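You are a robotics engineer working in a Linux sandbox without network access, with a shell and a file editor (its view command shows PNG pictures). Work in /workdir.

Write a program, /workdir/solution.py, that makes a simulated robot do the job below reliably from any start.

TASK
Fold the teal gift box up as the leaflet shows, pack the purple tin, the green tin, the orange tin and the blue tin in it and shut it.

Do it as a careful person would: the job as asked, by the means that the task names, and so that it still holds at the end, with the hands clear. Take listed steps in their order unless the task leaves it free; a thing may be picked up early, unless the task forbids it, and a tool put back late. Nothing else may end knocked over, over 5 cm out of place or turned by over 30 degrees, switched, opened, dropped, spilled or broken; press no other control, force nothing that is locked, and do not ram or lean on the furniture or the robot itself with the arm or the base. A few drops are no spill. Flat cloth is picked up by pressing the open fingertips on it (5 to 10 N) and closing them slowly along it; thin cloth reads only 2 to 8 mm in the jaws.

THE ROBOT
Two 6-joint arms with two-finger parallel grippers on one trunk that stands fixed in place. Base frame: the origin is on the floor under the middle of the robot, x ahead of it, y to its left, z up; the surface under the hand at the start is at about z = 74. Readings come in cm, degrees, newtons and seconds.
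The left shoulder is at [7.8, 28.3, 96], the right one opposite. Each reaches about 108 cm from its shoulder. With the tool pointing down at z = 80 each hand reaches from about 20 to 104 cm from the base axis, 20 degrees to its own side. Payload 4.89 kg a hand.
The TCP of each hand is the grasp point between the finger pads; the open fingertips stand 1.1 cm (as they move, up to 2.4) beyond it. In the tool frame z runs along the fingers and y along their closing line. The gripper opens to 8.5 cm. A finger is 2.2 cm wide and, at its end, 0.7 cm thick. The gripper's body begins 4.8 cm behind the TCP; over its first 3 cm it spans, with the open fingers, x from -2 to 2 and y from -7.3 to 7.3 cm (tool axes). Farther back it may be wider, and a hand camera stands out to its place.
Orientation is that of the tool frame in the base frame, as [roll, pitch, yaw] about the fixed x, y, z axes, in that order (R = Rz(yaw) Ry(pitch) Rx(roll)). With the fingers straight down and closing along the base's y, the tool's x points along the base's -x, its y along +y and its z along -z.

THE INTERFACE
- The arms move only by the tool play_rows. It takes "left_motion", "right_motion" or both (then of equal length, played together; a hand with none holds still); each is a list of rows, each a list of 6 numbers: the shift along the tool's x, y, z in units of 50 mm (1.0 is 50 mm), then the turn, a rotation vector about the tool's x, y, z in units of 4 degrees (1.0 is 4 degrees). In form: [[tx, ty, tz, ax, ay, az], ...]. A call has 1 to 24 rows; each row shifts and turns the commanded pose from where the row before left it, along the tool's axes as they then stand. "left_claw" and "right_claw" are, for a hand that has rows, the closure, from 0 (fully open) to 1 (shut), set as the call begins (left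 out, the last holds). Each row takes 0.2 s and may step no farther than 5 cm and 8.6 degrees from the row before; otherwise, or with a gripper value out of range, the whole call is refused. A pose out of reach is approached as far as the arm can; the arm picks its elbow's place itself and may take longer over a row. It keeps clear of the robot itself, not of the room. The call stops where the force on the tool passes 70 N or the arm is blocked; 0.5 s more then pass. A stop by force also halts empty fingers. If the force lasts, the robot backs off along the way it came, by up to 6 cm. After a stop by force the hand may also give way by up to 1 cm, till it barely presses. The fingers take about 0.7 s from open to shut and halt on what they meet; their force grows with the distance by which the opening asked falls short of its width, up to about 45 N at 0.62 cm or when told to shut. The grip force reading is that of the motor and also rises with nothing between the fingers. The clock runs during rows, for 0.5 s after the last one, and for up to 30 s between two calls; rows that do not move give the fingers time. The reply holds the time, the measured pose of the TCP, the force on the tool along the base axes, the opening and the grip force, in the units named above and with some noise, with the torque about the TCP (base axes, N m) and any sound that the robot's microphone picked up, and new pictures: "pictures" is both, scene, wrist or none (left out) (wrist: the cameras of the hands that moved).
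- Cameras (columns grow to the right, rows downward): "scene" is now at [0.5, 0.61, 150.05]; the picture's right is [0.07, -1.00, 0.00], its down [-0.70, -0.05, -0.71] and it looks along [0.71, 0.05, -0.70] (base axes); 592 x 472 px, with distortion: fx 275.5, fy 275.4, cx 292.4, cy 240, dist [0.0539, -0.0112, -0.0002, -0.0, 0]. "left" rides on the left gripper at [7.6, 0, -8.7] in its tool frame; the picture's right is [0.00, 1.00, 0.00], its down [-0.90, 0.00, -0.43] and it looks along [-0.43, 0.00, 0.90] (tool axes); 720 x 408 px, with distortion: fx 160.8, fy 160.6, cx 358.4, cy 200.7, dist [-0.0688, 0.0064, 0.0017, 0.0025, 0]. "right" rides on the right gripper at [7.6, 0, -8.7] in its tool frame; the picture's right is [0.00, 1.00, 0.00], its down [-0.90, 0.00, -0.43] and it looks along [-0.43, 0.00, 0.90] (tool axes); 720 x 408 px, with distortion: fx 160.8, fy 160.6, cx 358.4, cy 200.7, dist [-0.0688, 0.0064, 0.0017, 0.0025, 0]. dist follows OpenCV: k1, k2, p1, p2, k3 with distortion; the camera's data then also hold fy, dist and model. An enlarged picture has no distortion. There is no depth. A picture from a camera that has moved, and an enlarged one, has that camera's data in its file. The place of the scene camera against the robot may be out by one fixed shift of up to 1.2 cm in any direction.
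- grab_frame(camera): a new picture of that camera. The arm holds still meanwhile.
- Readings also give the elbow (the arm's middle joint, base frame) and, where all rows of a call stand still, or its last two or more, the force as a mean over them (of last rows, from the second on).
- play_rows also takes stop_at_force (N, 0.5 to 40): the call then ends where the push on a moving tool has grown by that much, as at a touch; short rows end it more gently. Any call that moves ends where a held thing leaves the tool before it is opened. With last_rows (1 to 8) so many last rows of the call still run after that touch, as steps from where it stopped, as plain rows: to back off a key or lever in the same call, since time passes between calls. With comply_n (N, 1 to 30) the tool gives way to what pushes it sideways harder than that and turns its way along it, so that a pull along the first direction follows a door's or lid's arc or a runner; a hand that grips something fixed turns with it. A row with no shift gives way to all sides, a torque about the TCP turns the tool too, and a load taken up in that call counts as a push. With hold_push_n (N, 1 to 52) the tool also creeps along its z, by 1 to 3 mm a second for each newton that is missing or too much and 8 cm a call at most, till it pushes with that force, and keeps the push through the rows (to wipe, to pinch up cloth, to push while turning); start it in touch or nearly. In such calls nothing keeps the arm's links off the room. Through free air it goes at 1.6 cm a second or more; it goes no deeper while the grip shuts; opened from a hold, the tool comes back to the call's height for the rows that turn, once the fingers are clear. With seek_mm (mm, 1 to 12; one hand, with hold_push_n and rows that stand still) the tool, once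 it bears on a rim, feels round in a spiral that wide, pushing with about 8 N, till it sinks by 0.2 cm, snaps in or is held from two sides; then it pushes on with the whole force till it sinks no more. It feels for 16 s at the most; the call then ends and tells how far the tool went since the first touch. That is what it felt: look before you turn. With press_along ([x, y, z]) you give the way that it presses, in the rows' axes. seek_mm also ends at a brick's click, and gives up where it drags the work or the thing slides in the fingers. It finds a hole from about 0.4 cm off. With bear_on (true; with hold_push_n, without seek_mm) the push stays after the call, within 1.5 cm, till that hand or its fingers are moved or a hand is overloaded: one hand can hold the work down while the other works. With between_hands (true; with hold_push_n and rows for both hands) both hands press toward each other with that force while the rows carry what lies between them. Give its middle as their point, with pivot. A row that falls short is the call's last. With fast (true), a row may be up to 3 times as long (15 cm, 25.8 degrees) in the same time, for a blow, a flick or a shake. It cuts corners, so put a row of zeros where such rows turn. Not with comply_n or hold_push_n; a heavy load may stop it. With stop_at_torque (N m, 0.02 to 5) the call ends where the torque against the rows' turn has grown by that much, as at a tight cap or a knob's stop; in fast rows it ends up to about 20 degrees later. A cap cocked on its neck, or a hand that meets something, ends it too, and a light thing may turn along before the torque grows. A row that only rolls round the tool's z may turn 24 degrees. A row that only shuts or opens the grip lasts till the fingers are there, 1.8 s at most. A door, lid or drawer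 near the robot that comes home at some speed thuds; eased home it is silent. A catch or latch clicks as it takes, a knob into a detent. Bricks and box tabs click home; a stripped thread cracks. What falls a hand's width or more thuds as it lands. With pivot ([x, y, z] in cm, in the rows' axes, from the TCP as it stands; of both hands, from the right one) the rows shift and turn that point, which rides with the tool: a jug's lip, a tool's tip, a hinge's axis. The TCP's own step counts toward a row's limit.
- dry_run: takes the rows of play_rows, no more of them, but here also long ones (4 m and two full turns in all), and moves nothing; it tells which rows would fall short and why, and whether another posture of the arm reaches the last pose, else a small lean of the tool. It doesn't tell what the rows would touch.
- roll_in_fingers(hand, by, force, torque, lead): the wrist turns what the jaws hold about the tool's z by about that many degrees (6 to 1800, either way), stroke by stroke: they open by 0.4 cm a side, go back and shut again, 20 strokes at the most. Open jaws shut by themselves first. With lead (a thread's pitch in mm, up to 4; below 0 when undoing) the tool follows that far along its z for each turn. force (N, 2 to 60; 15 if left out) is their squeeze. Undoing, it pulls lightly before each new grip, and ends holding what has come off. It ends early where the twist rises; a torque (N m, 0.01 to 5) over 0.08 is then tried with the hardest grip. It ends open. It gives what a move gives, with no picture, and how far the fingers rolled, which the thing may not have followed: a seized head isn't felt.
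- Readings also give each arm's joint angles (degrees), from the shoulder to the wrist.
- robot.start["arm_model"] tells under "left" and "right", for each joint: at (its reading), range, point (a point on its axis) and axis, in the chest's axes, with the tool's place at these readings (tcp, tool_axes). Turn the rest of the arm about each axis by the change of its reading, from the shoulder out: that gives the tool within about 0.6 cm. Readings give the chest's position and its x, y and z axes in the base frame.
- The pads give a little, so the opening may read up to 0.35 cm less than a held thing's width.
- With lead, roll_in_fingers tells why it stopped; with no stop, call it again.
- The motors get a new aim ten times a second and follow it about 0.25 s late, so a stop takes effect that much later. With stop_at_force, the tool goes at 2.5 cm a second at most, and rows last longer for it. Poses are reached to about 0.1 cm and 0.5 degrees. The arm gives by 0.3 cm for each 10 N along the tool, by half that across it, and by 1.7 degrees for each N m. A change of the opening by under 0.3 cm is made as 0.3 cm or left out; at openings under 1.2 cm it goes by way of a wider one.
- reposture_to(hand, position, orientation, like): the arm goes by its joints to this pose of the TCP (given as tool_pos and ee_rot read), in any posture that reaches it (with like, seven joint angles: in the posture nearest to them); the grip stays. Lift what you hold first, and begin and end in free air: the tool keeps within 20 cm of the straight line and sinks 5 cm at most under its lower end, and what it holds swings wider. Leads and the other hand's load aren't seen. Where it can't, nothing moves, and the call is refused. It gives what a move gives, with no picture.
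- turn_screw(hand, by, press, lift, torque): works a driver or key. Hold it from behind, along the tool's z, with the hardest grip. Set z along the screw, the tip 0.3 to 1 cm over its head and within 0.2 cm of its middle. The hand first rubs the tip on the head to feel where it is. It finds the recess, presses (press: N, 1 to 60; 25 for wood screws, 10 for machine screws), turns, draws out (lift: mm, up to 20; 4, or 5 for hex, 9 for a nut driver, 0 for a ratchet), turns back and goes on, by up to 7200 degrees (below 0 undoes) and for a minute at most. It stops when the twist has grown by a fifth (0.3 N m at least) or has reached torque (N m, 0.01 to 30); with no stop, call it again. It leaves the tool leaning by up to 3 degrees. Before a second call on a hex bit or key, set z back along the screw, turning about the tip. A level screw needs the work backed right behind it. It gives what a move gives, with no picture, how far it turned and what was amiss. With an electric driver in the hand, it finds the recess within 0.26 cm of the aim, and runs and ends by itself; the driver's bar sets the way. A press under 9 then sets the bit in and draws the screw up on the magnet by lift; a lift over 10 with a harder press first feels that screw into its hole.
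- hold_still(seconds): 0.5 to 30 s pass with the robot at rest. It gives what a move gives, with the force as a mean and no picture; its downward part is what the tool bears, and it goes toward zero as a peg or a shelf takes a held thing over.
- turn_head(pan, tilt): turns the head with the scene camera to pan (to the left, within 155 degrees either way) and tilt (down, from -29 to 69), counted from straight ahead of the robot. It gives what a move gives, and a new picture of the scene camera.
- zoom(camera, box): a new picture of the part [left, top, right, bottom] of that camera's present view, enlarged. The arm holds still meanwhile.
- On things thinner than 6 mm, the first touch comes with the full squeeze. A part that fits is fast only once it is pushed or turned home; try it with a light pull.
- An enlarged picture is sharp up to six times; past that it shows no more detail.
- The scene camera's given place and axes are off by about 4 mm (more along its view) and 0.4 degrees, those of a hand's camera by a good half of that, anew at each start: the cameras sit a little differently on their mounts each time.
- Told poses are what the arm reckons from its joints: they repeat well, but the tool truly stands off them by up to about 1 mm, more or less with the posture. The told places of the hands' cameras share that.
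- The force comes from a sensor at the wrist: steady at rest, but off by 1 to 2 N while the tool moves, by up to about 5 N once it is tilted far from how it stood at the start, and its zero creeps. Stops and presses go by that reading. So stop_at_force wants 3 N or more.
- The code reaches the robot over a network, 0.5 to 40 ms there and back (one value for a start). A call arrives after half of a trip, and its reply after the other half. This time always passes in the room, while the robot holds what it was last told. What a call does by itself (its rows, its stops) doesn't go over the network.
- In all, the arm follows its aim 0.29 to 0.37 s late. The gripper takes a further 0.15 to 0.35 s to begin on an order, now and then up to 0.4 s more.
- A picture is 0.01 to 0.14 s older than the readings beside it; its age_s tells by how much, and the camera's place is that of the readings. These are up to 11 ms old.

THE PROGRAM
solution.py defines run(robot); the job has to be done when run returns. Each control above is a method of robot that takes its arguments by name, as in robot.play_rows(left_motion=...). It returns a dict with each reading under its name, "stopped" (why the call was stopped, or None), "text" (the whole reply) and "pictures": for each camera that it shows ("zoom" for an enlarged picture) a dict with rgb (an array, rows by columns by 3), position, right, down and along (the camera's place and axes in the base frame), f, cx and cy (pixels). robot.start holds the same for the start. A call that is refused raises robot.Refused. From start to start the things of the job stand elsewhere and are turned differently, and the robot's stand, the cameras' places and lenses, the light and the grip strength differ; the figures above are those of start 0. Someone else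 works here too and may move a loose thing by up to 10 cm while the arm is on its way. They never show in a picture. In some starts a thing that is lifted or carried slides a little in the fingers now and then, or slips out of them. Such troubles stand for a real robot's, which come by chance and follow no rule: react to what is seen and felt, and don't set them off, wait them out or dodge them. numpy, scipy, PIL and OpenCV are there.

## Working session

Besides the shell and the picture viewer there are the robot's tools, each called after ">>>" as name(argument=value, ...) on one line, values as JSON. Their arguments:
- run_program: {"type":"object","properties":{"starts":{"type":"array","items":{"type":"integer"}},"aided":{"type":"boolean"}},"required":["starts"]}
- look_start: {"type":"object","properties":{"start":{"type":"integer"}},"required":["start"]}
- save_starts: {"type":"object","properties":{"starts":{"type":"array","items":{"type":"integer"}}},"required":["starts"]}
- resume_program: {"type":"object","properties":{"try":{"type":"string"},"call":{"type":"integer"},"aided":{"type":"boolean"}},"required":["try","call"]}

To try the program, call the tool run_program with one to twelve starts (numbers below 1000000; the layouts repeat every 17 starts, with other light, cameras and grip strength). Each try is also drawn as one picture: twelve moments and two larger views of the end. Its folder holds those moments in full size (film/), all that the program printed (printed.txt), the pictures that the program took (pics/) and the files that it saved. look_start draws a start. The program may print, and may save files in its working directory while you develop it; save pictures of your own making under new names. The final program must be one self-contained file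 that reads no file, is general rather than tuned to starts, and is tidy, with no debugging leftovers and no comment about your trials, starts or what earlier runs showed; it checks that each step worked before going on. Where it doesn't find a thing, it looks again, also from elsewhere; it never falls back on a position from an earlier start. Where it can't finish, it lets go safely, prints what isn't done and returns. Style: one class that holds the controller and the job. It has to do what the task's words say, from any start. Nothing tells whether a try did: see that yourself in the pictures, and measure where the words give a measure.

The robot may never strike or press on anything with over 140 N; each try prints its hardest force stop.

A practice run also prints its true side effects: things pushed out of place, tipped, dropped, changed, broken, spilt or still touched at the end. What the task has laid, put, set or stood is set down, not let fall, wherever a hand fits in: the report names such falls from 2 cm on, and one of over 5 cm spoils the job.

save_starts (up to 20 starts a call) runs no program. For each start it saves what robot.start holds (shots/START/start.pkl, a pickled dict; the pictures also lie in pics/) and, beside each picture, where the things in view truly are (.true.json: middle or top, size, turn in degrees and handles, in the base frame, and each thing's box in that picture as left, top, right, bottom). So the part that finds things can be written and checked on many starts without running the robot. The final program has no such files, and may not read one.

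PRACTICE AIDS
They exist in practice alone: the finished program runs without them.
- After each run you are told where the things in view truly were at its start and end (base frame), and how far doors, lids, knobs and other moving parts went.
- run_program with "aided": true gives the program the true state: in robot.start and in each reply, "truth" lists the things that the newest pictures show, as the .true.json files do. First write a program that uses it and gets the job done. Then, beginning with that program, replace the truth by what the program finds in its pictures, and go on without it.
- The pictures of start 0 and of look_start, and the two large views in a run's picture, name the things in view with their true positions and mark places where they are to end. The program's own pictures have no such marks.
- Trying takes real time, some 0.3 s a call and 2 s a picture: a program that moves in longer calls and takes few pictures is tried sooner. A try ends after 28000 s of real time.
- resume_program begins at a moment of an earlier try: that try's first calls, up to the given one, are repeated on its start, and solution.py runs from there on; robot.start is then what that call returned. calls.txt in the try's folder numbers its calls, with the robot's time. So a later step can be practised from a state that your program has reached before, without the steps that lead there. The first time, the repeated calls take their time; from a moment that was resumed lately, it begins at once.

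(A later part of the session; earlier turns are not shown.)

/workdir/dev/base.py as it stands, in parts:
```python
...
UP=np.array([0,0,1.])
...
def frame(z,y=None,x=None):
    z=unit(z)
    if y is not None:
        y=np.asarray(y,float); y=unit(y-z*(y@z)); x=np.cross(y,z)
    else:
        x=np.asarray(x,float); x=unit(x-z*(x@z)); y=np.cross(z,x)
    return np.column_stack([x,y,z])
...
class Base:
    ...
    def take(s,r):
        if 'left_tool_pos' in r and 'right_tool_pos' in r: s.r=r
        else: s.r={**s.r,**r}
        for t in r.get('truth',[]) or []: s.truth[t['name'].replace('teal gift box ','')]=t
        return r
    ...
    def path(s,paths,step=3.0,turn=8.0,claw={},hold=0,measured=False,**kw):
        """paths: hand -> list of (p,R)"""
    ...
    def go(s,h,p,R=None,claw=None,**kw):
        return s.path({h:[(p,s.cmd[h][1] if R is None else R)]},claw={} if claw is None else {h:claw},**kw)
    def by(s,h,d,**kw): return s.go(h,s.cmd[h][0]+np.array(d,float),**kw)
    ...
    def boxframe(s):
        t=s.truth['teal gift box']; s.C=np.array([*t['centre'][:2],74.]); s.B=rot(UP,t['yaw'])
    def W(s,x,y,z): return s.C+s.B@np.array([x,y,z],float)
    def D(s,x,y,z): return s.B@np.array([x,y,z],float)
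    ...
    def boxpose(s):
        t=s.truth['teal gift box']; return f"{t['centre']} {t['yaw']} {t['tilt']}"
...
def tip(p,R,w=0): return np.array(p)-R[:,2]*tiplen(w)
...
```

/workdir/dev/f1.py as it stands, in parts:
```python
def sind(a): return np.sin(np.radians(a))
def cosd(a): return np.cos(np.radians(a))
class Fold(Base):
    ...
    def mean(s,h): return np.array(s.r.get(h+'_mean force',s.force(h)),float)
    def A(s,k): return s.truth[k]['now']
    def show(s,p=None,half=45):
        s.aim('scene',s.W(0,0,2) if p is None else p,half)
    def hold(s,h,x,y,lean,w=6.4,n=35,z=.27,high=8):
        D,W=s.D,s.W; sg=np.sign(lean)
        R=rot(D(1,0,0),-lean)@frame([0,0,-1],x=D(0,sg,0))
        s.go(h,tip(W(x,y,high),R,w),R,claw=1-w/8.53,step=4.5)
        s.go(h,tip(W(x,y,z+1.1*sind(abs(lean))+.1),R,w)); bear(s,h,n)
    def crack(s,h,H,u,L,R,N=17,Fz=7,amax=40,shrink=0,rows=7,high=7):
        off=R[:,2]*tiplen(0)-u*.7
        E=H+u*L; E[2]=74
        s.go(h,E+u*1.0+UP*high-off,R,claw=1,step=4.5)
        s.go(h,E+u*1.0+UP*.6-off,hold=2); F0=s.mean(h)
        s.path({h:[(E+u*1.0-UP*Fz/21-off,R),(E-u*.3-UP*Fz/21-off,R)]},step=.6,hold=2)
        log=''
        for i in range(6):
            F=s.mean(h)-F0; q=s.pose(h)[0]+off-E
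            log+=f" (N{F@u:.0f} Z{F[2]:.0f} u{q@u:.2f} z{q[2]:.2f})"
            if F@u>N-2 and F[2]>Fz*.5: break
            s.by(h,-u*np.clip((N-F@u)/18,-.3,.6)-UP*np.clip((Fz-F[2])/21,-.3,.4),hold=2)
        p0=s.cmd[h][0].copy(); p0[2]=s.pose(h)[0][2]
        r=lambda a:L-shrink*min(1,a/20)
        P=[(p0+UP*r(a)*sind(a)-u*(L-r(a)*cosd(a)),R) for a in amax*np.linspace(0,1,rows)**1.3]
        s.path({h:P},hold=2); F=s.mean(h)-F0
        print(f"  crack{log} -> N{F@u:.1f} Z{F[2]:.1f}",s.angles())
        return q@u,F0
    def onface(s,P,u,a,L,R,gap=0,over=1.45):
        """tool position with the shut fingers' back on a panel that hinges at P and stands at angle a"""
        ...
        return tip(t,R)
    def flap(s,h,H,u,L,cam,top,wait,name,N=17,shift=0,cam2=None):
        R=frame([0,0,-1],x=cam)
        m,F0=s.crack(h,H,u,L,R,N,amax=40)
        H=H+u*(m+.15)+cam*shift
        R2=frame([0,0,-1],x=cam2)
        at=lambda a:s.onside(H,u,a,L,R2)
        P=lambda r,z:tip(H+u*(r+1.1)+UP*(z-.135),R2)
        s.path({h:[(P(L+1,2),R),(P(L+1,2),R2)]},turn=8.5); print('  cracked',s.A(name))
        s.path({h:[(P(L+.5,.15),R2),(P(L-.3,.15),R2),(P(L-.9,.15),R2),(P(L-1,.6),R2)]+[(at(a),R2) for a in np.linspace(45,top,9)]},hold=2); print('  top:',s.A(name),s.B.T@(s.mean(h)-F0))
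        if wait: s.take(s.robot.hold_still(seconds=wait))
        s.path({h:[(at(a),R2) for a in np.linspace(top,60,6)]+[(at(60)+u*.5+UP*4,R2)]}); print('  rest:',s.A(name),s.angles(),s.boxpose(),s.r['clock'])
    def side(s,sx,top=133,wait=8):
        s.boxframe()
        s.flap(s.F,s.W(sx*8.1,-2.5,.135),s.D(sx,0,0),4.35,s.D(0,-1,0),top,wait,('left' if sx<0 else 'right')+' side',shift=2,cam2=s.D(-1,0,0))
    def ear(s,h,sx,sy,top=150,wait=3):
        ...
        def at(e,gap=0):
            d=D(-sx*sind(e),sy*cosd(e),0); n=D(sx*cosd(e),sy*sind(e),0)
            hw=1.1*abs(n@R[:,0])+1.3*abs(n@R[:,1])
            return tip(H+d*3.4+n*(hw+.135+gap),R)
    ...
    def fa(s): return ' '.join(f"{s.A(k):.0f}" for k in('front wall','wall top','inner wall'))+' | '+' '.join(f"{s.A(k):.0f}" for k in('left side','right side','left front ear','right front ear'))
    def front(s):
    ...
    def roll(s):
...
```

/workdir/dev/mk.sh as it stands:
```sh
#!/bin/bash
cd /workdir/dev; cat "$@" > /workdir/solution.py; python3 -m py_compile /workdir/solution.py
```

```bash
cd /workdir
grep -n "" runs/027_start3/calls.txt | sed -n 58,72p
cat > dev/r.py <<'EOF'
def run(robot):
    s=Fold(robot); s.boxframe(); D,W=s.D,s.W; h='right'
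    def pr(tag,r): print(tag,s.r[h+'_width'],s.r[h+'_finger_force'],s.B.T@s.mean(h),s.fa(),s.boxpose(),r['text'].split('head pan')[1][20:])
    for lam in (-6,-12,-18,-24,-12,0):
        R=frame(D(0,sind(lam),-cosd(lam)),x=D(-1,0,0))
        O=W(0,-8.8,4.5)
        r=s.go(h,O+D(0,cosd(lam),sind(lam))*.47+R[:,2]*(2.7-2.37),R,hold=2); pr(lam,r)
    r=s.by(h,[0,0,0],claw=1-1.5/8.53,hold=4); pr('open',r)
    s.show(W(0,-5,2),30)
EOF
dev/mk.sh base.py f1.py r.py
```

```text
58:58 126.8 s zoom
59:59 127.8 s play_rows
60:60 129.6 s play_rows
61:61 129.6 s zoom
62:62 130.8 s play_rows
63:63 132.5 s play_rows
64:64 132.5 s zoom
65:65 134.2 s play_rows
66:66 135.4 s play_rows
67:67 136.7 s play_rows
68:68 138.0 s play_rows
69:69 139.2 s play_rows
70:70 140.9 s play_rows
71:71 140.9 s zoom
```

>>> resume_program(try="027_start3", call=65, aided=true)

```text
start 3: the program ran to its end; ended at 144 s after 11 calls; force stops 0; side effects: wj box is still touched; wj box inner is still touched; picture: runs/028_start3/film.png
truly, at the start (base frame, cm): teal gift box middle [71.8, -8.5, 74.1], turned -13.0 degrees; purple tin middle [61.8, -35.0, 75.1], turned 94.0 degrees; teal gift box inside top [71.8, -8.3, 74.3], turned -13.0 degrees; green tin middle [78.5, 32.1, 75.1], turned -63.0 degrees; orange tin middle [86.6, -34.6, 75.1], turned -85.0 degrees; blue tin middle [89.0, 24.0, 75.1], turned -32.0 degrees; teal gift box left lid wing middle [67.7, 14.5, 74.1], turned to 0.0 degrees (shut 90.0, open 0.0); teal gift box lid flap middle [79.0, 21.6, 74.1], turned to 0.0 degrees (shut 90.0, open 0.0); teal gift box lid middle [76.7, 12.1, 74.1], turned to 0.0 degrees (shut 90.0, open 0.0); teal gift box left front ear middle [59.2, -16.8, 74.1], turned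 to -0.0 degrees (shut 90.0, open 0.0); teal gift box inner wall middle [68.1, -23.8, 74.1], turned to 0.0 degrees (shut 90.0, open 0.0); teal gift box wall top middle [68.7, -21.4, 74.1], turned to -0.0 degrees (shut 90.0, open 0.0); teal gift box front wall middle [69.3, -19.0, 74.1], turned to -0.0 degrees (shut 90.0, open 0.0); teal gift box left back ear middle [64.3, 4.4, 74.1], turned to 0.0 degrees (shut 90.0, open 0.0); teal gift box right lid wing middle [85.9, 10.2, 74.1], turned to 0.0 degrees (shut 90.0, open 0.0); teal gift box back wall middle [74.3, 2.0, 74.1], turned to -0.0 degrees (shut 90.0, open 0.0)
truly, at the end (base frame, cm): teal gift box middle [72.2, -8.5, 74.1], turned -13.0 degrees; purple tin middle [61.8, -35.0, 75.1], turned 94.0 degrees; teal gift box inside top [72.3, -8.3, 74.3], turned -13.0 degrees; orange tin middle [86.6, -34.6, 75.1], turned -85.0 degrees; teal gift box wall top middle [70.3, -16.7, 78.7], turned to 52.4 degrees (shut 90.0, open 0.0); teal gift box inner wall middle [70.5, -15.9, 76.8], turned to 113.4 degrees (shut 90.0, open 0.0); teal gift box front wall middle [70.2, -17.0, 76.3], turned to 89.4 degrees (shut 90.0, open 0.0); teal gift box left front ear middle [64.9, -15.4, 76.4], turned to 89.5 degrees (shut 90.0, open 0.0); teal gift box back wall middle [74.7, 2.0, 74.2], turned to 0.4 degrees (shut 90.0, open 0.0); teal gift box left side middle [64.2, -6.6, 76.3], turned to 87.2 degrees (shut 90.0, open 0.0); teal gift box right side middle [80.3, -10.4, 76.3], turned to 87.3 degrees (shut 90.0, open 0.0); teal gift box left back ear middle [66.6, 3.8, 76.3], turned to 0.2 degrees (shut 90.0, open 0.0); teal gift box right back ear middle [82.7, 0.1, 76.3], turned to -0.1 degrees (shut 90.0, open 0.0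); teal gift box lid middle [77.0, 12.1, 74.2], turned to -0.4 degrees (shut 90.0, open 0.0); teal gift box left lid wing middle [68.0, 14.5, 74.2], turned to -0.0 degrees (shut 90.0, open 0.0); teal gift box right lid wing middle [86.2, 10.2, 74.2], turned to -0.0 degrees (shut 90.0, open 0.0)
truly, parts that move: teal gift box left lid wing turns from 90 (shut) to 0 (open) degrees: 0 at the start, 0 to 0 on the way, -0 at the end; teal gift box lid flap turns from 90 (shut) to 0 (open) degrees: 0 at the start, 0 to 0 on the way, 0 at the end; teal gift box lid turns from 90 (shut) to 0 (open) degrees: 0 at the start, -0.4 to 0 on the way, -0.4 at the end; teal gift box left front ear turns from 90 (shut) to 0 (open) degrees: -0 at the start, -0 to 112.5 on the way, 89.5 at the end; teal gift box inner wall turns from 90 (shut) to 0 (open) degrees: 0 at the start, 0 to 122.4 on the way, 113.4 at the end; teal gift box wall top turns from 90 (shut) to 0 (open) degrees: -0 at the start, -0 to 59.5 on the way, 52.4 at the end; teal gift box front wall turns from 90 (shut) to 0 (open) degrees: -0 at the start, -0 to 95 on the way, 89.4 at the end; teal gift box left back ear turns from 90 (shut) to 0 (open) degrees: 0 at the start, 0 to 0.2 on the way, 0.2 at the end
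-6 0.99 36.2 [ 2.44  2.94 -4.48] 91 59 121 | 88 88 90 90 [72.3, -8.3, 74.2] -13.0 0 
-12 1.28 35.9 [ 1.31  5.99 -3.85] 91 59 120 | 88 88 90 90 [72.2, -8.4, 74.1] -13.0 0 
-18 1.57 35.9 [1.44 8.39 0.22] 91 59 120 | 88 88 90 90 [72.2, -8.4, 74.1] -13.0 0 
-24 1.77 35.9 [ 1.24 10.41 -0.02] 91 60 120 | 88 88 90 90 [72.2, -8.5, 74.1] -13.0 0 
-12 1.28 35.9 [-0.18  3.52  1.58] 91 58 121 | 88 88 90 90 [72.2, -8.5, 74.1] -13.0 0 
0 0.93 36.2 [-0.48 -3.00  3.08] 91 58 121 | 88 88 90 90 [72.2, -8.5, 74.1] -13.0 0 
open 1.51 0.8 [0.62 1.32 2.37] 89 52 113 | 87 87 90 90 [72.2, -8.5, 74.1] -13.0 0
```

```bash
cd /workdir && cat > dev/r.py <<'EOF'
def run(robot):
    s=Fold(robot); s.boxframe(); D,W=s.D,s.W; h='right'; k='left'
    def pr(tag,r): print(tag,s.r[h+'_width'],s.r[h+'_finger_force'],s.B.T@s.mean(h),s.B.T@s.mean(k),s.fa(),s.boxpose(),r['text'].split('head pan')[1][20:])
    R=frame(D(sind(20),0,-cosd(20)),x=D(-1,0,0))
    r=s.go(h,s.cmd[h][0],claw=1-1.25/8.53,hold=4); pr('ease',r)
    r=s.go(h,tip(W(-3.5,-8.4,1.6),R,1),R,step=1,turn=4); pr('F',r)
    RK=frame(D(0,-sind(25),-cosd(25)),x=D(0,1,0))
    s.by(k,UP*7,measured=True,claw=1); r=s.go(k,tip(W(4.5,-8.1,6.5),RK),RK); pr('K',r)
    s.show(W(0,-5,6),50)
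    for z in (5.2,4.8,4.4,4.0,3.6,3.2):
        r=s.go(k,tip(W(4.5,-8.1,z),RK),hold=2); pr(z,r)
    r=s.go(h,s.cmd[h][0],claw=1,hold=4); pr('shut',r)
    r=s.go(h,s.cmd[h][0],claw=.7,hold=4); pr('open',r)
    r=s.by(k,UP*4,hold=2); pr('up',r)
    s.show(W(0,-5,2),30)
EOF
dev/mk.sh base.py f1.py r.py
```

```text
(no output)
```

>>> resume_program(try="027_start3", call=65, aided=true)

```text
start 3: the program crashed; ended at 136 s after 4 calls; force stops 0; side effects: wj box is still touched; wj box inner is still touched; picture: runs/029_start3/film.png
truly, at the start (base frame, cm): teal gift box middle [71.8, -8.5, 74.1], turned -13.0 degrees; purple tin middle [61.8, -35.0, 75.1], turned 94.0 degrees; teal gift box inside top [71.8, -8.3, 74.3], turned -13.0 degrees; green tin middle [78.5, 32.1, 75.1], turned -63.0 degrees; orange tin middle [86.6, -34.6, 75.1], turned -85.0 degrees; blue tin middle [89.0, 24.0, 75.1], turned -32.0 degrees; teal gift box left lid wing middle [67.7, 14.5, 74.1], turned to 0.0 degrees (shut 90.0, open 0.0); teal gift box lid flap middle [79.0, 21.6, 74.1], turned to 0.0 degrees (shut 90.0, open 0.0); teal gift box lid middle [76.7, 12.1, 74.1], turned to 0.0 degrees (shut 90.0, open 0.0); teal gift box left front ear middle [59.2, -16.8, 74.1], turned to -0.0 degrees (shut 90.0, open 0.0); teal gift box inner wall middle [68.1, -23.8, 74.1], turned to 0.0 degrees (shut 90.0, open 0.0); teal gift box wall top middle [68.7, -21.4, 74.1], turned to -0.0 degrees (shut 90.0, open 0.0); teal gift box front wall middle [69.3, -19.0, 74.1], turned to -0.0 degrees (shut 90.0, open 0.0); teal gift box left back ear middle [64.3, 4.4, 74.1], turned to 0.0 degrees (shut 90.0, open 0.0); teal gift box right lid wing middle [85.9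, 10.2, 74.1], turned to 0.0 degrees (shut 90.0, open 0.0); teal gift box back wall middle [74.3, 2.0, 74.1], turned to -0.0 degrees (shut 90.0, open 0.0)
truly, at the end (base frame, cm): teal gift box middle [72.3, -8.3, 74.1], turned -13.0 degrees; purple tin middle [61.8, -35.0, 75.1], turned 94.0 degrees; teal gift box inside top [72.3, -8.2, 74.3], turned -13.0 degrees; orange tin middle [86.6, -34.6, 75.1], turned -85.0 degrees; teal gift box wall top middle [70.4, -16.5, 78.7], turned to 53.5 degrees (shut 90.0, open 0.0); teal gift box inner wall middle [70.5, -16.0, 76.7], turned to 120.2 degrees (shut 90.0, open 0.0); teal gift box front wall middle [70.3, -16.8, 76.3], turned to 90.4 degrees (shut 90.0, open 0.0); teal gift box left front ear middle [65.0, -15.2, 76.4], turned to 89.8 degrees (shut 90.0, open 0.0); teal gift box back wall middle [74.7, 2.2, 74.1], turned to 0.3 degrees (shut 90.0, open 0.0); teal gift box left side middle [64.2, -6.5, 76.3], turned to 87.7 degrees (shut 90.0, open 0.0); teal gift box right side middle [80.3, -10.2, 76.3], turned to 87.7 degrees (shut 90.0, open 0.0); teal gift box left back ear middle [66.7, 4.0, 76.3], turned to 0.2 degrees (shut 90.0, open 0.0); teal gift box right back ear middle [82.7, 0.3, 76.3], turned to -0.1 degrees (shut 90.0, open 0.0); teal gift box lid middle [77.0, 12.2, 74.2], turned to -0.3 degrees (shut 90.0, open 0.0); teal gift box left lid wing middle [68.0, 14.6, 74.2], turned to -0.0 degrees (shut 90.0, open 0.0); teal gift box right lid wing middle [86.2, 10.4, 74.2], turned to -0.0 degrees (shut 90.0, open 0.0)
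truly, parts that move: teal gift box left lid wing turns from 90 (shut) to 0 (open) degrees: 0 at the start, 0 to 0 on the way, -0 at the end; teal gift box lid flap turns from 90 (shut) to 0 (open) degrees: 0 at the start, 0 to 0 on the way, 0 at the end; teal gift box lid turns from 90 (shut) to 0 (open) degrees: 0 at the start, -0.3 to 0 on the way, -0.3 at the end; teal gift box left front ear turns from 90 (shut) to 0 (open) degrees: -0 at the start, -0 to 89.9 on the way, 89.8 at the end; teal gift box inner wall turns from 90 (shut) to 0 (open) degrees: 0 at the start, 0 to 122.4 on the way, 120.2 at the end; teal gift box wall top turns from 90 (shut) to 0 (open) degrees: -0 at the start, -0 to 56.8 on the way, 53.5 at the end; teal gift box front wall turns from 90 (shut) to 0 (open) degrees: -0 at the start, -0 to 90.7 on the way, 90.4 at the end; teal gift box left back ear turns from 90 (shut) to 0 (open) degrees: 0 at the start, 0 to 0.2 on the way, 0.2 at the end
Traceback (most recent call last):
  File "solution.py", line 210, in run
    r=s.go(h,s.cmd[h][0],claw=1-1.25/8.53,hold=4); pr('ease',r)
                                                   ~~^^^^^^^^^^
  File "solution.py", line 208, in pr
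    def pr(tag,r): print(tag,s.r[h+'_width'],s.r[h+'_finger_force'],s.B.T@s.mean(h),s.B.T@s.mean(k),s.fa(),s.boxpose(),r['text'].split('head pan')[1][20:])
                                                                                                    ~~~~^^
  File "solution.py", line 177, in fa
    def fa(s): return ' '.join(f"{s.A(k):.0f}" for k in('front wall','wall top','inner wall'))+' | '+' '.join(f"{s.A(k):.0f}" for k in('left side','right side','left front ear','right front ear'))
                                                                                                     ~~~~~~~~^^^^^^^^^^^^^^^^^^^^^^^^^^^^^^^^^^^^^^^^^^^^^^^^^^^^^^^^^^^^^^^^^^^^^^^^^^^^^^^^^^^^^^^
  File "solution.py", line 177, in <genexpr>
    def fa(s): return ' '.join(f"{s.A(k):.0f}" for k in('front wall','wall top','inner wall'))+' | '+' '.join(f"{s.A(k):.0f}" for k in('left side','right side','left front ear','right front ear'))
                                                                                                                 ~~~^^^
  File "solution.py", line 105, in A
    def A(s,k): return s.truth[k]['now']
                       ~~~~~~~^^^
KeyError: 'right front ear'
```

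```bash
cd /workdir && sed -i "s/def A(s,k): return s.truth\[k\]\['now'\]/def A(s,k): return s.truth[k]['now'] if k in s.truth else float('nan')/" dev/f1.py && dev/mk.sh base.py f1.py r.py
```

```text
(no output)
```

>>> resume_program(try="027_start3", call=65, aided=true)

```text
start 3: the program ran to its end; ended at 155 s after 18 calls; force stops 0; side effects: wj box front is still touched; wj box inner is still touched; picture: runs/030_start3/film.png
truly, at the start (base frame, cm): teal gift box middle [71.8, -8.5, 74.1], turned -13.0 degrees; purple tin middle [61.8, -35.0, 75.1], turned 94.0 degrees; teal gift box inside top [71.8, -8.3, 74.3], turned -13.0 degrees; green tin middle [78.5, 32.1, 75.1], turned -63.0 degrees; orange tin middle [86.6, -34.6, 75.1], turned -85.0 degrees; blue tin middle [89.0, 24.0, 75.1], turned -32.0 degrees; teal gift box left lid wing middle [67.7, 14.5, 74.1], turned to 0.0 degrees (shut 90.0, open 0.0); teal gift box lid flap middle [79.0, 21.6, 74.1], turned to 0.0 degrees (shut 90.0, open 0.0); teal gift box lid middle [76.7, 12.1, 74.1], turned to 0.0 degrees (shut 90.0, open 0.0); teal gift box left front ear middle [59.2, -16.8, 74.1], turned to -0.0 degrees (shut 90.0, open 0.0); teal gift box inner wall middle [68.1, -23.8, 74.1], turned to 0.0 degrees (shut 90.0, open 0.0); teal gift box wall top middle [68.7, -21.4, 74.1], turned to -0.0 degrees (shut 90.0, open 0.0); teal gift box front wall middle [69.3, -19.0, 74.1], turned to -0.0 degrees (shut 90.0, open 0.0); teal gift box left back ear middle [64.3, 4.4, 74.1], turned to 0.0 degrees (shut 90.0, open 0.0); teal gift box right lid wing middle [85.9, 10.2, 74.1], turned to 0.0 degrees (shut 90.0, open 0.0); teal gift box back wall middle [74.3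, 2.0, 74.1], turned to -0.0 degrees (shut 90.0, open 0.0)
truly, at the end (base frame, cm): teal gift box middle [72.0, -9.2, 74.2], turned -13.0 degrees; purple tin middle [61.8, -35.0, 75.1], turned 94.0 degrees; teal gift box inside top [72.1, -9.0, 74.3], turned -13.0 degrees; orange tin middle [86.6, -34.6, 75.1], turned -85.0 degrees; blue tin middle [89.0, 24.0, 75.1], turned -32.0 degrees; teal gift box left front ear middle [64.7, -16.0, 76.5], turned to 89.4 degrees (shut 90.0, open 0.0); teal gift box inner wall middle [70.4, -16.2, 77.0], turned to 100.9 degrees (shut 90.0, open 0.0); teal gift box wall top middle [70.1, -17.4, 78.7], turned to 53.4 degrees (shut 90.0, open 0.0); teal gift box front wall middle [70.0, -17.7, 76.3], turned to 88.3 degrees (shut 90.0, open 0.0); teal gift box left side middle [64.0, -7.3, 76.3], turned to 86.5 degrees (shut 90.0, open 0.0); teal gift box right side middle [80.1, -11.1, 76.3], turned to 86.5 degrees (shut 90.0, open 0.0); teal gift box left back ear middle [66.5, 3.2, 76.3], turned to 0.2 degrees (shut 90.0, open 0.0); teal gift box right back ear middle [82.6, -0.6, 76.3], turned to -0.1 degrees (shut 90.0, open 0.0); teal gift box back wall middle [74.5, 1.4, 74.1], turned to 0.0 degrees (shut 90.0, open 0.0); teal gift box lid middle [76.9, 11.4, 74.1], turned to -0.0 degrees (shut 90.0, open 0.0); teal gift box left lid wing middle [67.9, 13.8, 74.2], turned to 0.0 degrees (shut 90.0, open 0.0)
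truly, parts that move: teal gift box left lid wing turns from 90 (shut) to 0 (open) degrees: 0 at the start, 0 to 0 on the way, 0 at the end; teal gift box lid flap turns from 90 (shut) to 0 (open) degrees: 0 at the start, 0 to 0 on the way, 0 at the end; teal gift box lid turns from 90 (shut) to 0 (open) degrees: 0 at the start, -0.3 to 0.1 on the way, -0 at the end; teal gift box left front ear turns from 90 (shut) to 0 (open) degrees: -0 at the start, -0 to 89.9 on the way, 89.4 at the end; teal gift box inner wall turns from 90 (shut) to 0 (open) degrees: 0 at the start, 0 to 123.2 on the way, 100.9 at the end; teal gift box wall top turns from 90 (shut) to 0 (open) degrees: -0 at the start, -0 to 68.9 on the way, 53.4 at the end; teal gift box front wall turns from 90 (shut) to 0 (open) degrees: -0 at the start, -0 to 90.7 on the way, 88.3 at the end; teal gift box left back ear turns from 90 (shut) to 0 (open) degrees: 0 at the start, 0 to 0.2 on the way, 0.2 at the end
ease 1.36 1.9 [ 1.79  4.07 -0.29] [-1.06  3.42 35.66] 90 54 120 | 88 88 90 nan [72.3, -8.3, 74.1] -13.0 0 
F 1.36 2.2 [4.44 4.31 0.60] [-0.91  3.49 35.90] 91 48 123 | 88 88 90 nan [72.3, -8.3, 74.1] -13.0 0 
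  stopped: stopped in row 3 (left hand): the held thing left the tool; the commanded pose is now the measured one
K 1.36 2.6 [ 1.12  0.05 -0.30] [1.06 0.76 0.00] 90 50 121 | 88 88 90 nan [72.1, -8.6, 74.2] -13.0 0 
5.2 1.36 2.6 [ 1.02  0.06 -0.03] [1.10 0.56 0.61] 90 50 121 | 88 88 90 nan [72.1, -8.6, 74.1] -13.0 0 
4.8 1.36 2.4 [ 1.04  0.16 -0.15] [0.84 0.63 0.68] 90 50 121 | 88 88 90 nan [72.1, -8.6, 74.1] -13.0 0 
4.4 1.36 3.0 [ 1.60  0.10 -0.22] [-0.67  0.87  7.02] 90 50 121 | 88 88 90 nan [72.1, -8.6, 74.1] -13.0 0 
4.0 1.36 2.3 [ 2.27 -0.20 -0.20] [-2.87  1.49 13.93] 90 51 120 | 88 88 90 nan [72.1, -8.6, 74.2] -13.0 0 
3.6 1.36 2.1 [ 3.02 -0.98 -0.21] [-4.67  2.27 19.32] 90 56 116 | 87 87 90 nan [72.1, -8.6, 74.2] -13.0 0 
  stopped: stopped in row 3 (right hand): the held thing left the tool; the commanded pose is now the measured one
3.2 1.33 2.7 [ 3.35 -1.68 -0.97] [-6.51  3.78 24.48] 89 69 104 | 88 88 90 nan [72.2, -8.6, 74.2] -13.0 0 
stopped in row 3 (right hand): the held thing left the tool; the commanded pose is now the measured one
shut 0.93 33.9 [ 0.21 -1.35  0.19] [1.04 2.77 2.93] 90 68 112 | 88 88 90 nan [72.4, -8.6, 74.2] -14.0 0 
open 2.55 1.7 [ 0.66 -0.11  0.33] [1.02 1.07 0.96] 88 53 101 | 86 86 89 nan [72.1, -9.2, 74.2] -13.0 0 
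up 2.55 1.3 [ 0.63 -0.14 -0.13] [0.51 0.33 0.24] 88 53 101 | 86 86 89 nan [72.0, -9.2, 74.2] -13.0 0
```

```bash
cd /workdir
python3 - <<'EOF'
s=open('dev/f1.py').read()
s=s.replace('''        if wait: s.take(s.robot.hold_still(seconds=wait))
        s.path({h:[(at(a),R2) for a in np.linspace(top,60,6)]''','''        while top<175 and firm and np.linalg.norm(s.mean(h)-F0)<firm:
            top+=4; s.go(h,at(top),hold=2); print('  firm',top,s.A(name),s.B.T@(s.mean(h)-F0),s.A(name.replace('side','front ear')))
        if wait: s.take(s.robot.hold_still(seconds=wait)); print('  held',s.A(name),s.B.T@(s.mean(h)-F0))
        s.path({h:[(at(a),R2) for a in np.linspace(top,60,6)]''')
s=s.replace("shift=0,cam2=None","shift=0,cam2=None,firm=0").replace("def side(s,sx,top=133,wait=8)","def side(s,sx,top=140,wait=8,firm=18)").replace("cam2=s.D(-1,0,0))","cam2=s.D(-1,0,0),firm=firm)").replace("s.W(sx*8.1,-2.5,.135)","s.W(sx*8.1,-.5,.135)")
open('dev/f1.py','w').write(s)
EOF
cat > dev/r.py <<'EOF'
def run(robot):
    b=Fold(robot); b.boxframe()
    b.hold('left',0,4.5,35,w=4.5)
    b.side(-1); b.side(1)
    b.ear('right',1,-1); b.ear('right',-1,-1)
    b.front(); b.show()
EOF
dev/mk.sh base.py f1.py r.py
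```

```text
(no output)
```

>>> run_program(starts=[3], aided=true)

```text
start 3: the program crashed; ended at 103 s after 46 calls; force stops 0; side effects: wj box is still touched; picture: runs/031_start3/film.png
truly, at the start (base frame, cm): teal gift box middle [71.8, -8.5, 74.1], turned -13.0 degrees; purple tin middle [61.8, -35.0, 75.1], turned 94.0 degrees; teal gift box inside top [71.8, -8.3, 74.3], turned -13.0 degrees; green tin middle [78.5, 32.1, 75.1], turned -63.0 degrees; orange tin middle [86.6, -34.6, 75.1], turned -85.0 degrees; blue tin middle [89.0, 24.0, 75.1], turned -32.0 degrees; teal gift box left lid wing middle [67.7, 14.5, 74.1], turned to 0.0 degrees (shut 90.0, open 0.0); teal gift box lid flap middle [79.0, 21.6, 74.1], turned to 0.0 degrees (shut 90.0, open 0.0); teal gift box lid middle [76.7, 12.1, 74.1], turned to 0.0 degrees (shut 90.0, open 0.0); teal gift box left front ear middle [59.2, -16.8, 74.1], turned to -0.0 degrees (shut 90.0, open 0.0); teal gift box inner wall middle [68.1, -23.8, 74.1], turned to 0.0 degrees (shut 90.0, open 0.0); teal gift box wall top middle [68.7, -21.4, 74.1], turned to -0.0 degrees (shut 90.0, open 0.0); teal gift box front wall middle [69.3, -19.0, 74.1], turned to -0.0 degrees (shut 90.0, open 0.0); teal gift box left back ear middle [64.3, 4.4, 74.1], turned to 0.0 degrees (shut 90.0, open 0.0); teal gift box right lid wing middle [85.9, 10.2, 74.1], turned to 0.0 degrees (shut 90.0, open 0.0); teal gift box back wall middle [74.3, 2.0, 74.1], turned to -0.0 degrees (shut 90.0, open 0.0)
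truly, at the end (base frame, cm): teal gift box middle [72.4, -8.5, 74.1], turned -12.0 degrees; purple tin middle [61.8, -35.0, 75.1], turned 94.0 degrees; teal gift box inside top [72.4, -8.3, 74.3], turned -12.0 degrees; green tin middle [78.5, 32.1, 75.1], turned -63.0 degrees; orange tin middle [86.6, -34.6, 75.1], turned -85.0 degrees; blue tin middle [89.0, 24.0, 75.1], turned -32.0 degrees; teal gift box back wall middle [74.7, 2.1, 74.1], turned to 0.3 degrees (shut 90.0, open 0.0); teal gift box right front ear middle [78.5, -21.0, 76.4], turned to -13.5 degrees (shut 90.0, open 0.0); teal gift box right side middle [80.2, -10.1, 76.3], turned to 95.5 degrees (shut 90.0, open 0.0); teal gift box right back ear middle [83.9, -0.6, 76.4], turned to -42.5 degrees (shut 90.0, open 0.0); teal gift box front wall middle [70.1, -19.0, 74.2], turned to -0.0 degrees (shut 90.0, open 0.0); teal gift box wall top middle [69.6, -21.5, 74.2], turned to -0.2 degrees (shut 90.0, open 0.0); teal gift box left back ear middle [64.6, 4.2, 74.2], turned to 0.4 degrees (shut 90.0, open 0.0); teal gift box inner wall middle [69.1, -23.9, 74.2], turned to 0.7 degrees (shut 90.0, open 0.0); teal gift box left side middle [62.3, -6.3, 74.2], turned to 1.4 degrees (shut 90.0, open 0.0); teal gift box lid middle [76.9, 12.2, 74.2], turned to -0.3 degrees (shut 90.0, open 0.0)
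truly, parts that move: teal gift box left lid wing turns from 90 (shut) to 0 (open) degrees: 0 at the start, 0 to 0 on the way, -0 at the end; teal gift box lid flap turns from 90 (shut) to 0 (open) degrees: 0 at the start, 0 to 0 on the way, 0 at the end; teal gift box lid turns from 90 (shut) to 0 (open) degrees: 0 at the start, -0.3 to 0 on the way, -0.3 at the end; teal gift box left front ear turns from 90 (shut) to 0 (open) degrees: -0 at the start, -0 to -0 on the way, -0 at the end; teal gift box inner wall turns from 90 (shut) to 0 (open) degrees: 0 at the start, 0 to 0.7 on the way, 0.7 at the end; teal gift box wall top turns from 90 (shut) to 0 (open) degrees: -0 at the start, -0.2 to -0 on the way, -0.2 at the end; teal gift box front wall turns from 90 (shut) to 0 (open) degrees: -0 at the start, -0 to 0.6 on the way, -0 at the end; teal gift box left back ear turns from 90 (shut) to 0 (open) degrees: 0 at the start, 0 to 0.4 on the way, 0.4 at the end
  crack (N7 Z10 u-0.16 z0.00) (N14 Z7 u-0.43 z-0.01) (N16 Z8 u-0.51 z-0.01) -> N-0.0 Z-0.4 
  cracked 0.1
  top: 1.6 [-0.25  0.02  0.42]
  firm 144 1.6 [-0.13  0.29  0.48] -0.0
  firm 148 1.6 [-0.07 -0.11  0.52] -0.0
  firm 152 1.6 [-0.11 -0.82  0.52] -0.0
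  firm 156 1.6 [ 0.16 -0.17  0.40] -0.0
  firm 160 1.6 [ 0.08 -0.37  0.62] -0.0
  firm 164 1.6 [ 0.12 -0.07  0.74] -0.0
  firm 168 1.6 [0.14 0.21 0.50] -0.0
  firm 172 1.6 [0.34 0.23 0.25] -0.0
  firm 176 1.6 [ 0.05 -0.17  0.13] -0.0
  held 1.6 [-0.03 -0.19  0.19]
  rest: 1.6 front wall=1 left side=2 [72.5, -8.5, 74.1] -12.0 0 48.4
  crack (N3 Z4 u-0.11 z-0.01) (N15 Z6 u-0.34 z-0.02) (N17 Z6 u-0.39 z-0.03) -> N9.8 Z1.5 left side=2 right side=43
  cracked 16.8
  top: 134.2 [ 4.07 -0.15  2.88]
  firm 144 135.7 [ 4.64 -0.31  5.26] -2.5
  firm 148 138.3 [6.14 0.34 6.36] -7.5
  firm 152 140.9 [ 6.15 -0.04  8.08] -13.3
  firm 156 142.6 [ 5.96 -0.76 10.03] -17.8
  firm 160 144.9 [ 5.75 -0.75 12.11] -23.5
  firm 164 147.0 [ 5.26 -0.93 14.09] -28.7
  firm 168 149.7 [ 4.77 -1.04 16.04] -38.9
  firm 172 157.3 [ 1.31 -1.54 14.84] -65.5
  firm 176 159.3 [ 0.43 -2.27 15.28] -73.6
  held 159.7 [ 0.87 -2.11 15.09]
  rest: 95.4 right back ear=-43 left side=2 right side=95 right front ear=-43 [72.3, -8.5, 74.1] -13.0 0 89.2
  ear top: -13.5 [ -2.88   3.81 -24.37] 95.5
  rest: inner wall=1 right back ear=-42 left side=1 right side=96 right front ear=-14 [72.4, -8.5, 74.1] -12.0 0 103.3
Traceback (most recent call last):
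  File "solution.py", line 212, in run
    b.ear('right',1,-1); b.ear('right',-1,-1)
                         ~~~~~^^^^^^^^^^^^^^^
  File "solution.py", line 164, in ear
    assert a>55
           ^^^^
AssertionError
```

```bash
cd /workdir
python3 - <<'EOF'
s=open('dev/f1.py').read()
s=s.replace("amax*np.linspace(0,1,rows)**1.3","amax*np.linspace(0,1,rows)").replace("shrink=0,rows=7","shrink=.1,rows=5")
s=s.replace("        return q@u,F0\n","        if F@u<4:\n            assert tries>1\n            s.by(h,u*3+UP); return s.crack(h,H+u*(q@u+.3),u,L,R,N+2,Fz+3,amax,shrink,rows,3,tries-1)\n        return q@u+(H-H0)@u,F0\n".replace("+(H-H0)@u","").replace("return s.crack(h,H+u*(q@u+.3),u,L,R,N+2,Fz+3,amax,shrink,rows,3,tries-1)","return s.crack(h,H,u,L,R,N+2,Fz+3,amax,shrink,rows,3,tries-1)"))
s=s.replace("rows=5,high=7)","rows=5,high=7,tries=3)").replace("firm=18","firm=10.5").replace("N=17","N=19")
open('dev/f1.py','w').write(s)
EOF
cat > dev/r.py <<'EOF'
def run(robot):
    b=Fold(robot); b.boxframe()
    b.hold('left',0,4.5,35,w=4.5,n=40)
    b.side(-1); b.side(1)
    b.ear('right',1,-1); b.ear('right',-1,-1)
    b.front(); b.show(); b.roll()
EOF
dev/mk.sh base.py f1.py r.py
```

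```text
(no output)
```

>>> run_program(starts=[3], aided=true)

```text
start 3: the program ran to its end; ended at 149 s after 72 calls; force stops 1, the hardest at 71 N; side effects: wj box is still touched; wj box inner is still touched; picture: runs/032_start3/film.png
truly, at the start (base frame, cm): teal gift box middle [71.8, -8.5, 74.1], turned -13.0 degrees; purple tin middle [61.8, -35.0, 75.1], turned 94.0 degrees; teal gift box inside top [71.8, -8.3, 74.3], turned -13.0 degrees; green tin middle [78.5, 32.1, 75.1], turned -63.0 degrees; orange tin middle [86.6, -34.6, 75.1], turned -85.0 degrees; blue tin middle [89.0, 24.0, 75.1], turned -32.0 degrees; teal gift box left lid wing middle [67.7, 14.5, 74.1], turned to 0.0 degrees (shut 90.0, open 0.0); teal gift box lid flap middle [79.0, 21.6, 74.1], turned to 0.0 degrees (shut 90.0, open 0.0); teal gift box lid middle [76.7, 12.1, 74.1], turned to 0.0 degrees (shut 90.0, open 0.0); teal gift box left front ear middle [59.2, -16.8, 74.1], turned to -0.0 degrees (shut 90.0, open 0.0); teal gift box inner wall middle [68.1, -23.8, 74.1], turned to 0.0 degrees (shut 90.0, open 0.0); teal gift box wall top middle [68.7, -21.4, 74.1], turned to -0.0 degrees (shut 90.0, open 0.0); teal gift box front wall middle [69.3, -19.0, 74.1], turned to -0.0 degrees (shut 90.0, open 0.0); teal gift box left back ear middle [64.3, 4.4, 74.1], turned to 0.0 degrees (shut 90.0, open 0.0); teal gift box right lid wing middle [85.9, 10.2, 74.1], turned to 0.0 degrees (shut 90.0, open 0.0); teal gift box back wall middle [74.3, 2.0, 74.1], turned to -0.0 degrees (shut 90.0, open 0.0)
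truly, at the end (base frame, cm): teal gift box middle [74.3, -7.2, 74.1], turned -4.0 degrees; purple tin middle [61.8, -35.0, 75.1], turned 94.0 degrees; teal gift box inside top [74.3, -7.0, 74.3], turned -4.0 degrees; green tin middle [78.5, 32.1, 75.1], turned -63.0 degrees; orange tin middle [86.6, -34.6, 75.1], turned -85.0 degrees; blue tin middle [89.0, 24.0, 75.1], turned -32.0 degrees; teal gift box wall top middle [73.7, -15.3, 78.8], turned to 12.2 degrees (shut 90.0, open 0.0); teal gift box inner wall middle [73.8, -13.2, 79.5], turned to 60.4 degrees (shut 90.0, open 0.0); teal gift box front wall middle [73.7, -15.6, 76.3], turned to 94.9 degrees (shut 90.0, open 0.0); teal gift box back wall middle [75.1, 3.6, 74.2], turned to 0.1 degrees (shut 90.0, open 0.0); teal gift box right front ear middle [80.0, -15.0, 76.9], turned to 111.1 degrees (shut 90.0, open 0.0); teal gift box left front ear middle [67.1, -13.8, 77.1], turned to 115.1 degrees (shut 90.0, open 0.0); teal gift box left side middle [65.4, -6.5, 76.2], turned to 68.2 degrees (shut 90.0, open 0.0); teal gift box right side middle [83.0, -7.8, 76.2], turned to 75.1 degrees (shut 90.0, open 0.0); teal gift box left back ear middle [66.1, 4.2, 76.1], turned to -1.3 degrees (shut 90.0, open 0.0); teal gift box right back ear middle [84.1, 2.9, 76.1], turned to -8.0 degrees (shut 90.0, open 0.0)
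truly, parts that move: teal gift box left lid wing turns from 90 (shut) to 0 (open) degrees: 0 at the start, 0 to 0 on the way, -0 at the end; teal gift box lid flap turns from 90 (shut) to 0 (open) degrees: 0 at the start, 0 to 0 on the way, 0 at the end; teal gift box lid turns from 90 (shut) to 0 (open) degrees: 0 at the start, -0.4 to 0 on the way, -0.3 at the end; teal gift box left front ear turns from 90 (shut) to 0 (open) degrees: -0 at the start, -14.9 to 147.3 on the way, 115.1 at the end; teal gift box inner wall turns from 90 (shut) to 0 (open) degrees: 0 at the start, 0 to 81.1 on the way, 60.4 at the end; teal gift box wall top turns from 90 (shut) to 0 (open) degrees: -0 at the start, -0.4 to 18.3 on the way, 12.2 at the end; teal gift box front wall turns from 90 (shut) to 0 (open) degrees: -0 at the start, -11.1 to 98.4 on the way, 94.9 at the end; teal gift box left back ear turns from 90 (shut) to 0 (open) degrees: 0 at the start, -14.9 to 0.6 on the way, -1.3 at the end
2 55 | 43 78 25 83 [74.2, -7.5, 74.1] -5.0 0
   (60, 28, 2.2) [-0.47 -5.16  2.94] 43 12 57 | 28 78 58 83 [74.2, -7.5, 74.1] -5.0 0
   (88, 15, 1.8) [-0.58 -1.88  1.24] 74 8 46 | 28 78 87 85 [74.2, -7.5, 74.1] -5.0 0
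   (90, 70, 1.3) [-1.06 -1.05  4.62] 94 12 56 | 34 78 119 107 [74.2, -7.5, 74.1] -5.0 0
  w0 y-6.0 z6.0 0.0 28.8 [-0.10 -1.11  2.40] 94 11 56 | 35 78 120 108 [74.2, -7.5, 74.1] -5.0 0 []
  w1.7 y-5.764 z6.1 1.71 0.8 [1.55 0.64 4.00] 94 10 54 | 48 77 117 111 [74.2, -7.5, 74.1] -5.0 0 []
  w3.4 y-5.628 z6.1 3.45 0.7 [0.31 1.03 3.60] 95 10 54 | 52 77 116 113 [74.2, -7.5, 74.1] -5.0 0 []
  w5.0 y-5.5 z6.1 5.08 1.6 [1.80 1.26 5.10] 94 10 55 | 53 76 115 110 [74.2, -7.5, 74.1] -5.0 0 []
  w5.0 y-5.4 z5.5 5.16 4.4 [0.76 2.78 9.70] 94 11 59 | 54 77 119 108 [74.2, -7.5, 74.1] -5.0 0 []
  w5.0 y-6.0 z5.2 5.19 5.4 [ 0.16  3.93 10.60] 89 12 67 | 55 77 117 90 [74.2, -7.5, 74.1] -5.0 0 []
  w5.0 y-6.7 z4.8 5.28 9.1 [-2.89  6.67 17.40] 82 12 73 | 57 77 114 87 [74.2, -7.5, 74.1] -5.0 0 []
  w4.3 y-6.6 z3.9 4.73 14.6 [-4.05 11.89 27.90] 87 12 75 | 60 77 124 89 [74.2, -7.5, 74.1] -5.0 0 []
  w3.3 y-6.9 z3.0 3.89 20.2 [-7.02 20.57 39.90] 90 12 77 | 63 77 132 91 [74.1, -7.6, 74.1] -5.0 0 []
  w2.3 y-7.2 z2.2 3.25 33.5 [-11.05  20.72  50.90] 91 11 79 | 66 77 137 93 [74.1, -7.6, 74.1] -5.0 0 []
  w1.5 y-7.5 z1.8 3.13 29.2 [-12.59  15.36  57.90] 92 14 77 | 68 77 141 95 [74.1, -7.6, 74.1] -5.0 0 []
3.04 [-11.74  20.43  57.52] 92 14 79 | 71 78 145 96 oints allow a turn about the tool's z of: [160.0, -190.0]
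chest position: [-0.22, 0.06, 96.0]
chest axes: [[1.0, 0.0, 0.0024], [0.0, 1.0, -0.0008], [-0.0024, 0.0008, 1.0]]
head pan, tilt: [-1.4, 47.4]
3.04 [-13.07  18.35  63.63] 92 13 81 | 73 78 147 96 , tilt: [-1.4, 47.4]
  stopped: stopped in row 3 (right hand): the force on the tool passed its limit at 71 N (the readings are from after the stop); the commanded pose is now the measured one
2.41 [-11.56  18.03  66.96] 92 12 81 | 74 78 146 98 , tilt: [-1.4, 47.4]
stops so far: 1, the hardest at 71 N
stopped in row 3 (right hand): the force on the tool passed its limit at 71 N (the readings are from after the stop); the commanded pose is now the measured one
0.0 [-1.25 -4.74 18.82] 98 18 63 | 74 77 128 138 , tilt: [-1.4, 47.4]
stops so far: 1, the hardest at 71 N
0.0 [-1.71 -1.88 24.22] 98 18 62 | 74 76 128 137 , tilt: [-1.4, 47.4]
stops so far: 1, the hardest at 71 N
3.65 [ 2.69 -1.96  5.64] 95 12 60 | 68 75 115 111 , tilt: [-1.4, 47.4]
stops so far: 1, the hardest at 71 N
```

```bash
cd /workdir && head -40 runs/032_start3/printed.txt | cut -c1-260
```

```text
  crack (N8 Z10 u-0.13 z-0.01) (N14 Z7 u-0.41 z-0.01) (N19 Z8 u-0.62 z-0.01) -> N13.4 Z3.6 left back ear=1 left side=41
  cracked 16.1
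  top: 135.4 [-4.20 -0.17  5.24]
  firm 144 138.1 [-6.53 -0.53  6.60] -7.2
  firm 148 141.1 [-7.15 -0.95  8.41] -13.8
  held 141.5 [-6.11 -0.48  7.54]
  rest: 84.0 left back ear=-1 left side=84 [72.4, -8.5, 74.1] -12.0 0 39.2
  crack (N3 Z4 u-0.11 z-0.01) (N14 Z6 u-0.28 z-0.01) (N19 Z7 u-0.41 z-0.03) -> N11.5 Z3.9 left back ear=-1 left side=84 right side=46
  cracked 18.9
  top: 134.0 [4.30 1.25 2.65]
  firm 144 135.8 [4.99 0.51 5.00] -2.5
  firm 148 137.7 [4.80 0.28 7.29] -6.4
  firm 152 140.4 [6.61 0.65 8.05] -12.2
  firm 156 142.1 [ 4.61 -0.45 10.85] -16.5
  held 143.5 [ 3.85 -0.47 10.41]
  rest: 85.3 left back ear=-1 right back ear=-8 left side=84 right side=85 right front ear=-8 [72.2, -8.5, 74.1] -13.0 0 74.3
  ear top: 145.4 [-0.10 -0.70  0.60] 78.9
  rest: wall top=1 front wall=1 left back ear=-1 right back ear=-8 left side=84 right side=78 right front ear=83 [72.0, -7.9, 74.1] -15.0 0 88.2
  ear top: 24.1 [-16.93 -48.51  16.58] 115.8
  rest: left front ear=10 inner wall=1 left back ear=-1 back wall=1 right back ear=-8 left side=84 right side=78 right front ear=83 [74.3, -7.5, 74.1] -5.0 0 100.6
  crack (N6 Z8 u-0.11 z-0.02) (N17 Z6 u-0.27 z-0.03) -> N10.0 Z4.8 left front ear=12 inner wall=43 wall top=12 left back ear=-1 right back ear=-8 left side=71 right side=78 right front ear=83
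  cracked 0 -0 17 | 71 78 10 83
  in [ -4.11 -21.44   8.37] -0 1 29 | 71 78 10 83
   (30, 40, 2.3) [-1.01 -4.06 -0.52] 12 12 55 | 43 78 25 83 [74.2, -7.5, 74.1] -5.0 0
   (60, 28, 2.2) [-0.47 -5.16  2.94] 43 12 57 | 28 78 58 83 [74.2, -7.5, 74.1] -5.0 0
   (88, 15, 1.8) [-0.58 -1.88  1.24] 74 8 46 | 28 78 87 85 [74.2, -7.5, 74.1] -5.0 0
   (90, 70, 1.3) [-1.06 -1.05  4.62] 94 12 56 | 34 78 119 107 [74.2, -7.5, 74.1] -5.0 0
  w0 y-6.0 z6.0 0.0 28.8 [-0.10 -1.11  2.40] 94 11 56 | 35 78 120 108 [74.2, -7.5, 74.1] -5.0 0 []
  w1.7 y-5.764 z6.1 1.71 0.8 [1.55 0.64 4.00] 94 10 54 | 48 77 117 111 [74.2, -7.5, 74.1] -5.0 0 []
  w3.4 y-5.628 z6.1 3.45 0.7 [0.31 1.03 3.60] 95 10 54 | 52 77 116 113 [74.2, -7.5, 74.1] -5.0 0 []
  w5.0 y-5.5 z6.1 5.08 1.6 [1.80 1.26 5.10] 94 10 55 | 53 76 115 110 [74.2, -7.5, 74.1] -5.0 0 []
  w5.0 y-5.4 z5.5 5.16 4.4 [0.76 2.78 9.70] 94 11 59 | 54 77 119 108 [74.2, -7.5, 74.1] -5.0 0 []
  w5.0 y-6.0 z5.2 5.19 5.4 [ 0.16  3.93 10.60] 89 12 67 | 55 77 117 90 [74.2, -7.5, 74.1] -5.0 0 []
  w5.0 y-6.7 z4.8 5.28 9.1 [-2.89  6.67 17.40] 82 12 73 | 57 77 114 87 [74.2, -7.5, 74.1] -5.0 0 []
  w4.3 y-6.6 z3.9 4.73 14.6 [-4.05 11.89 27.90] 87 12 75 | 60 77 124 89 [74.2, -7.5, 74.1] -5.0 0 []
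  w3.3 y-6.9 z3.0 3.89 20.2 [-7.02 20.57 39.90] 90 12 77 | 63 77 132 91 [74.1, -7.6, 74.1] -5.0 0 []
  w2.3 y-7.2 z2.2 3.25 33.5 [-11.05  20.72  50.90] 91 11 79 | 66 77 137 93 [74.1, -7.6, 74.1] -5.0 0 []
  w1.5 y-7.5 z1.8 3.13 29.2 [-12.59  15.36  57.90] 92 14 77 | 68 77 141 95 [74.1, -7.6, 74.1] -5.0 0 []
3.04 [-11.74  20.43  57.52] 92 14 79 | 71 78 145 96 oints allow a turn about the tool's z of: [160.0, -190.0]
chest position: [-0.22, 0.06, 96.0]
```

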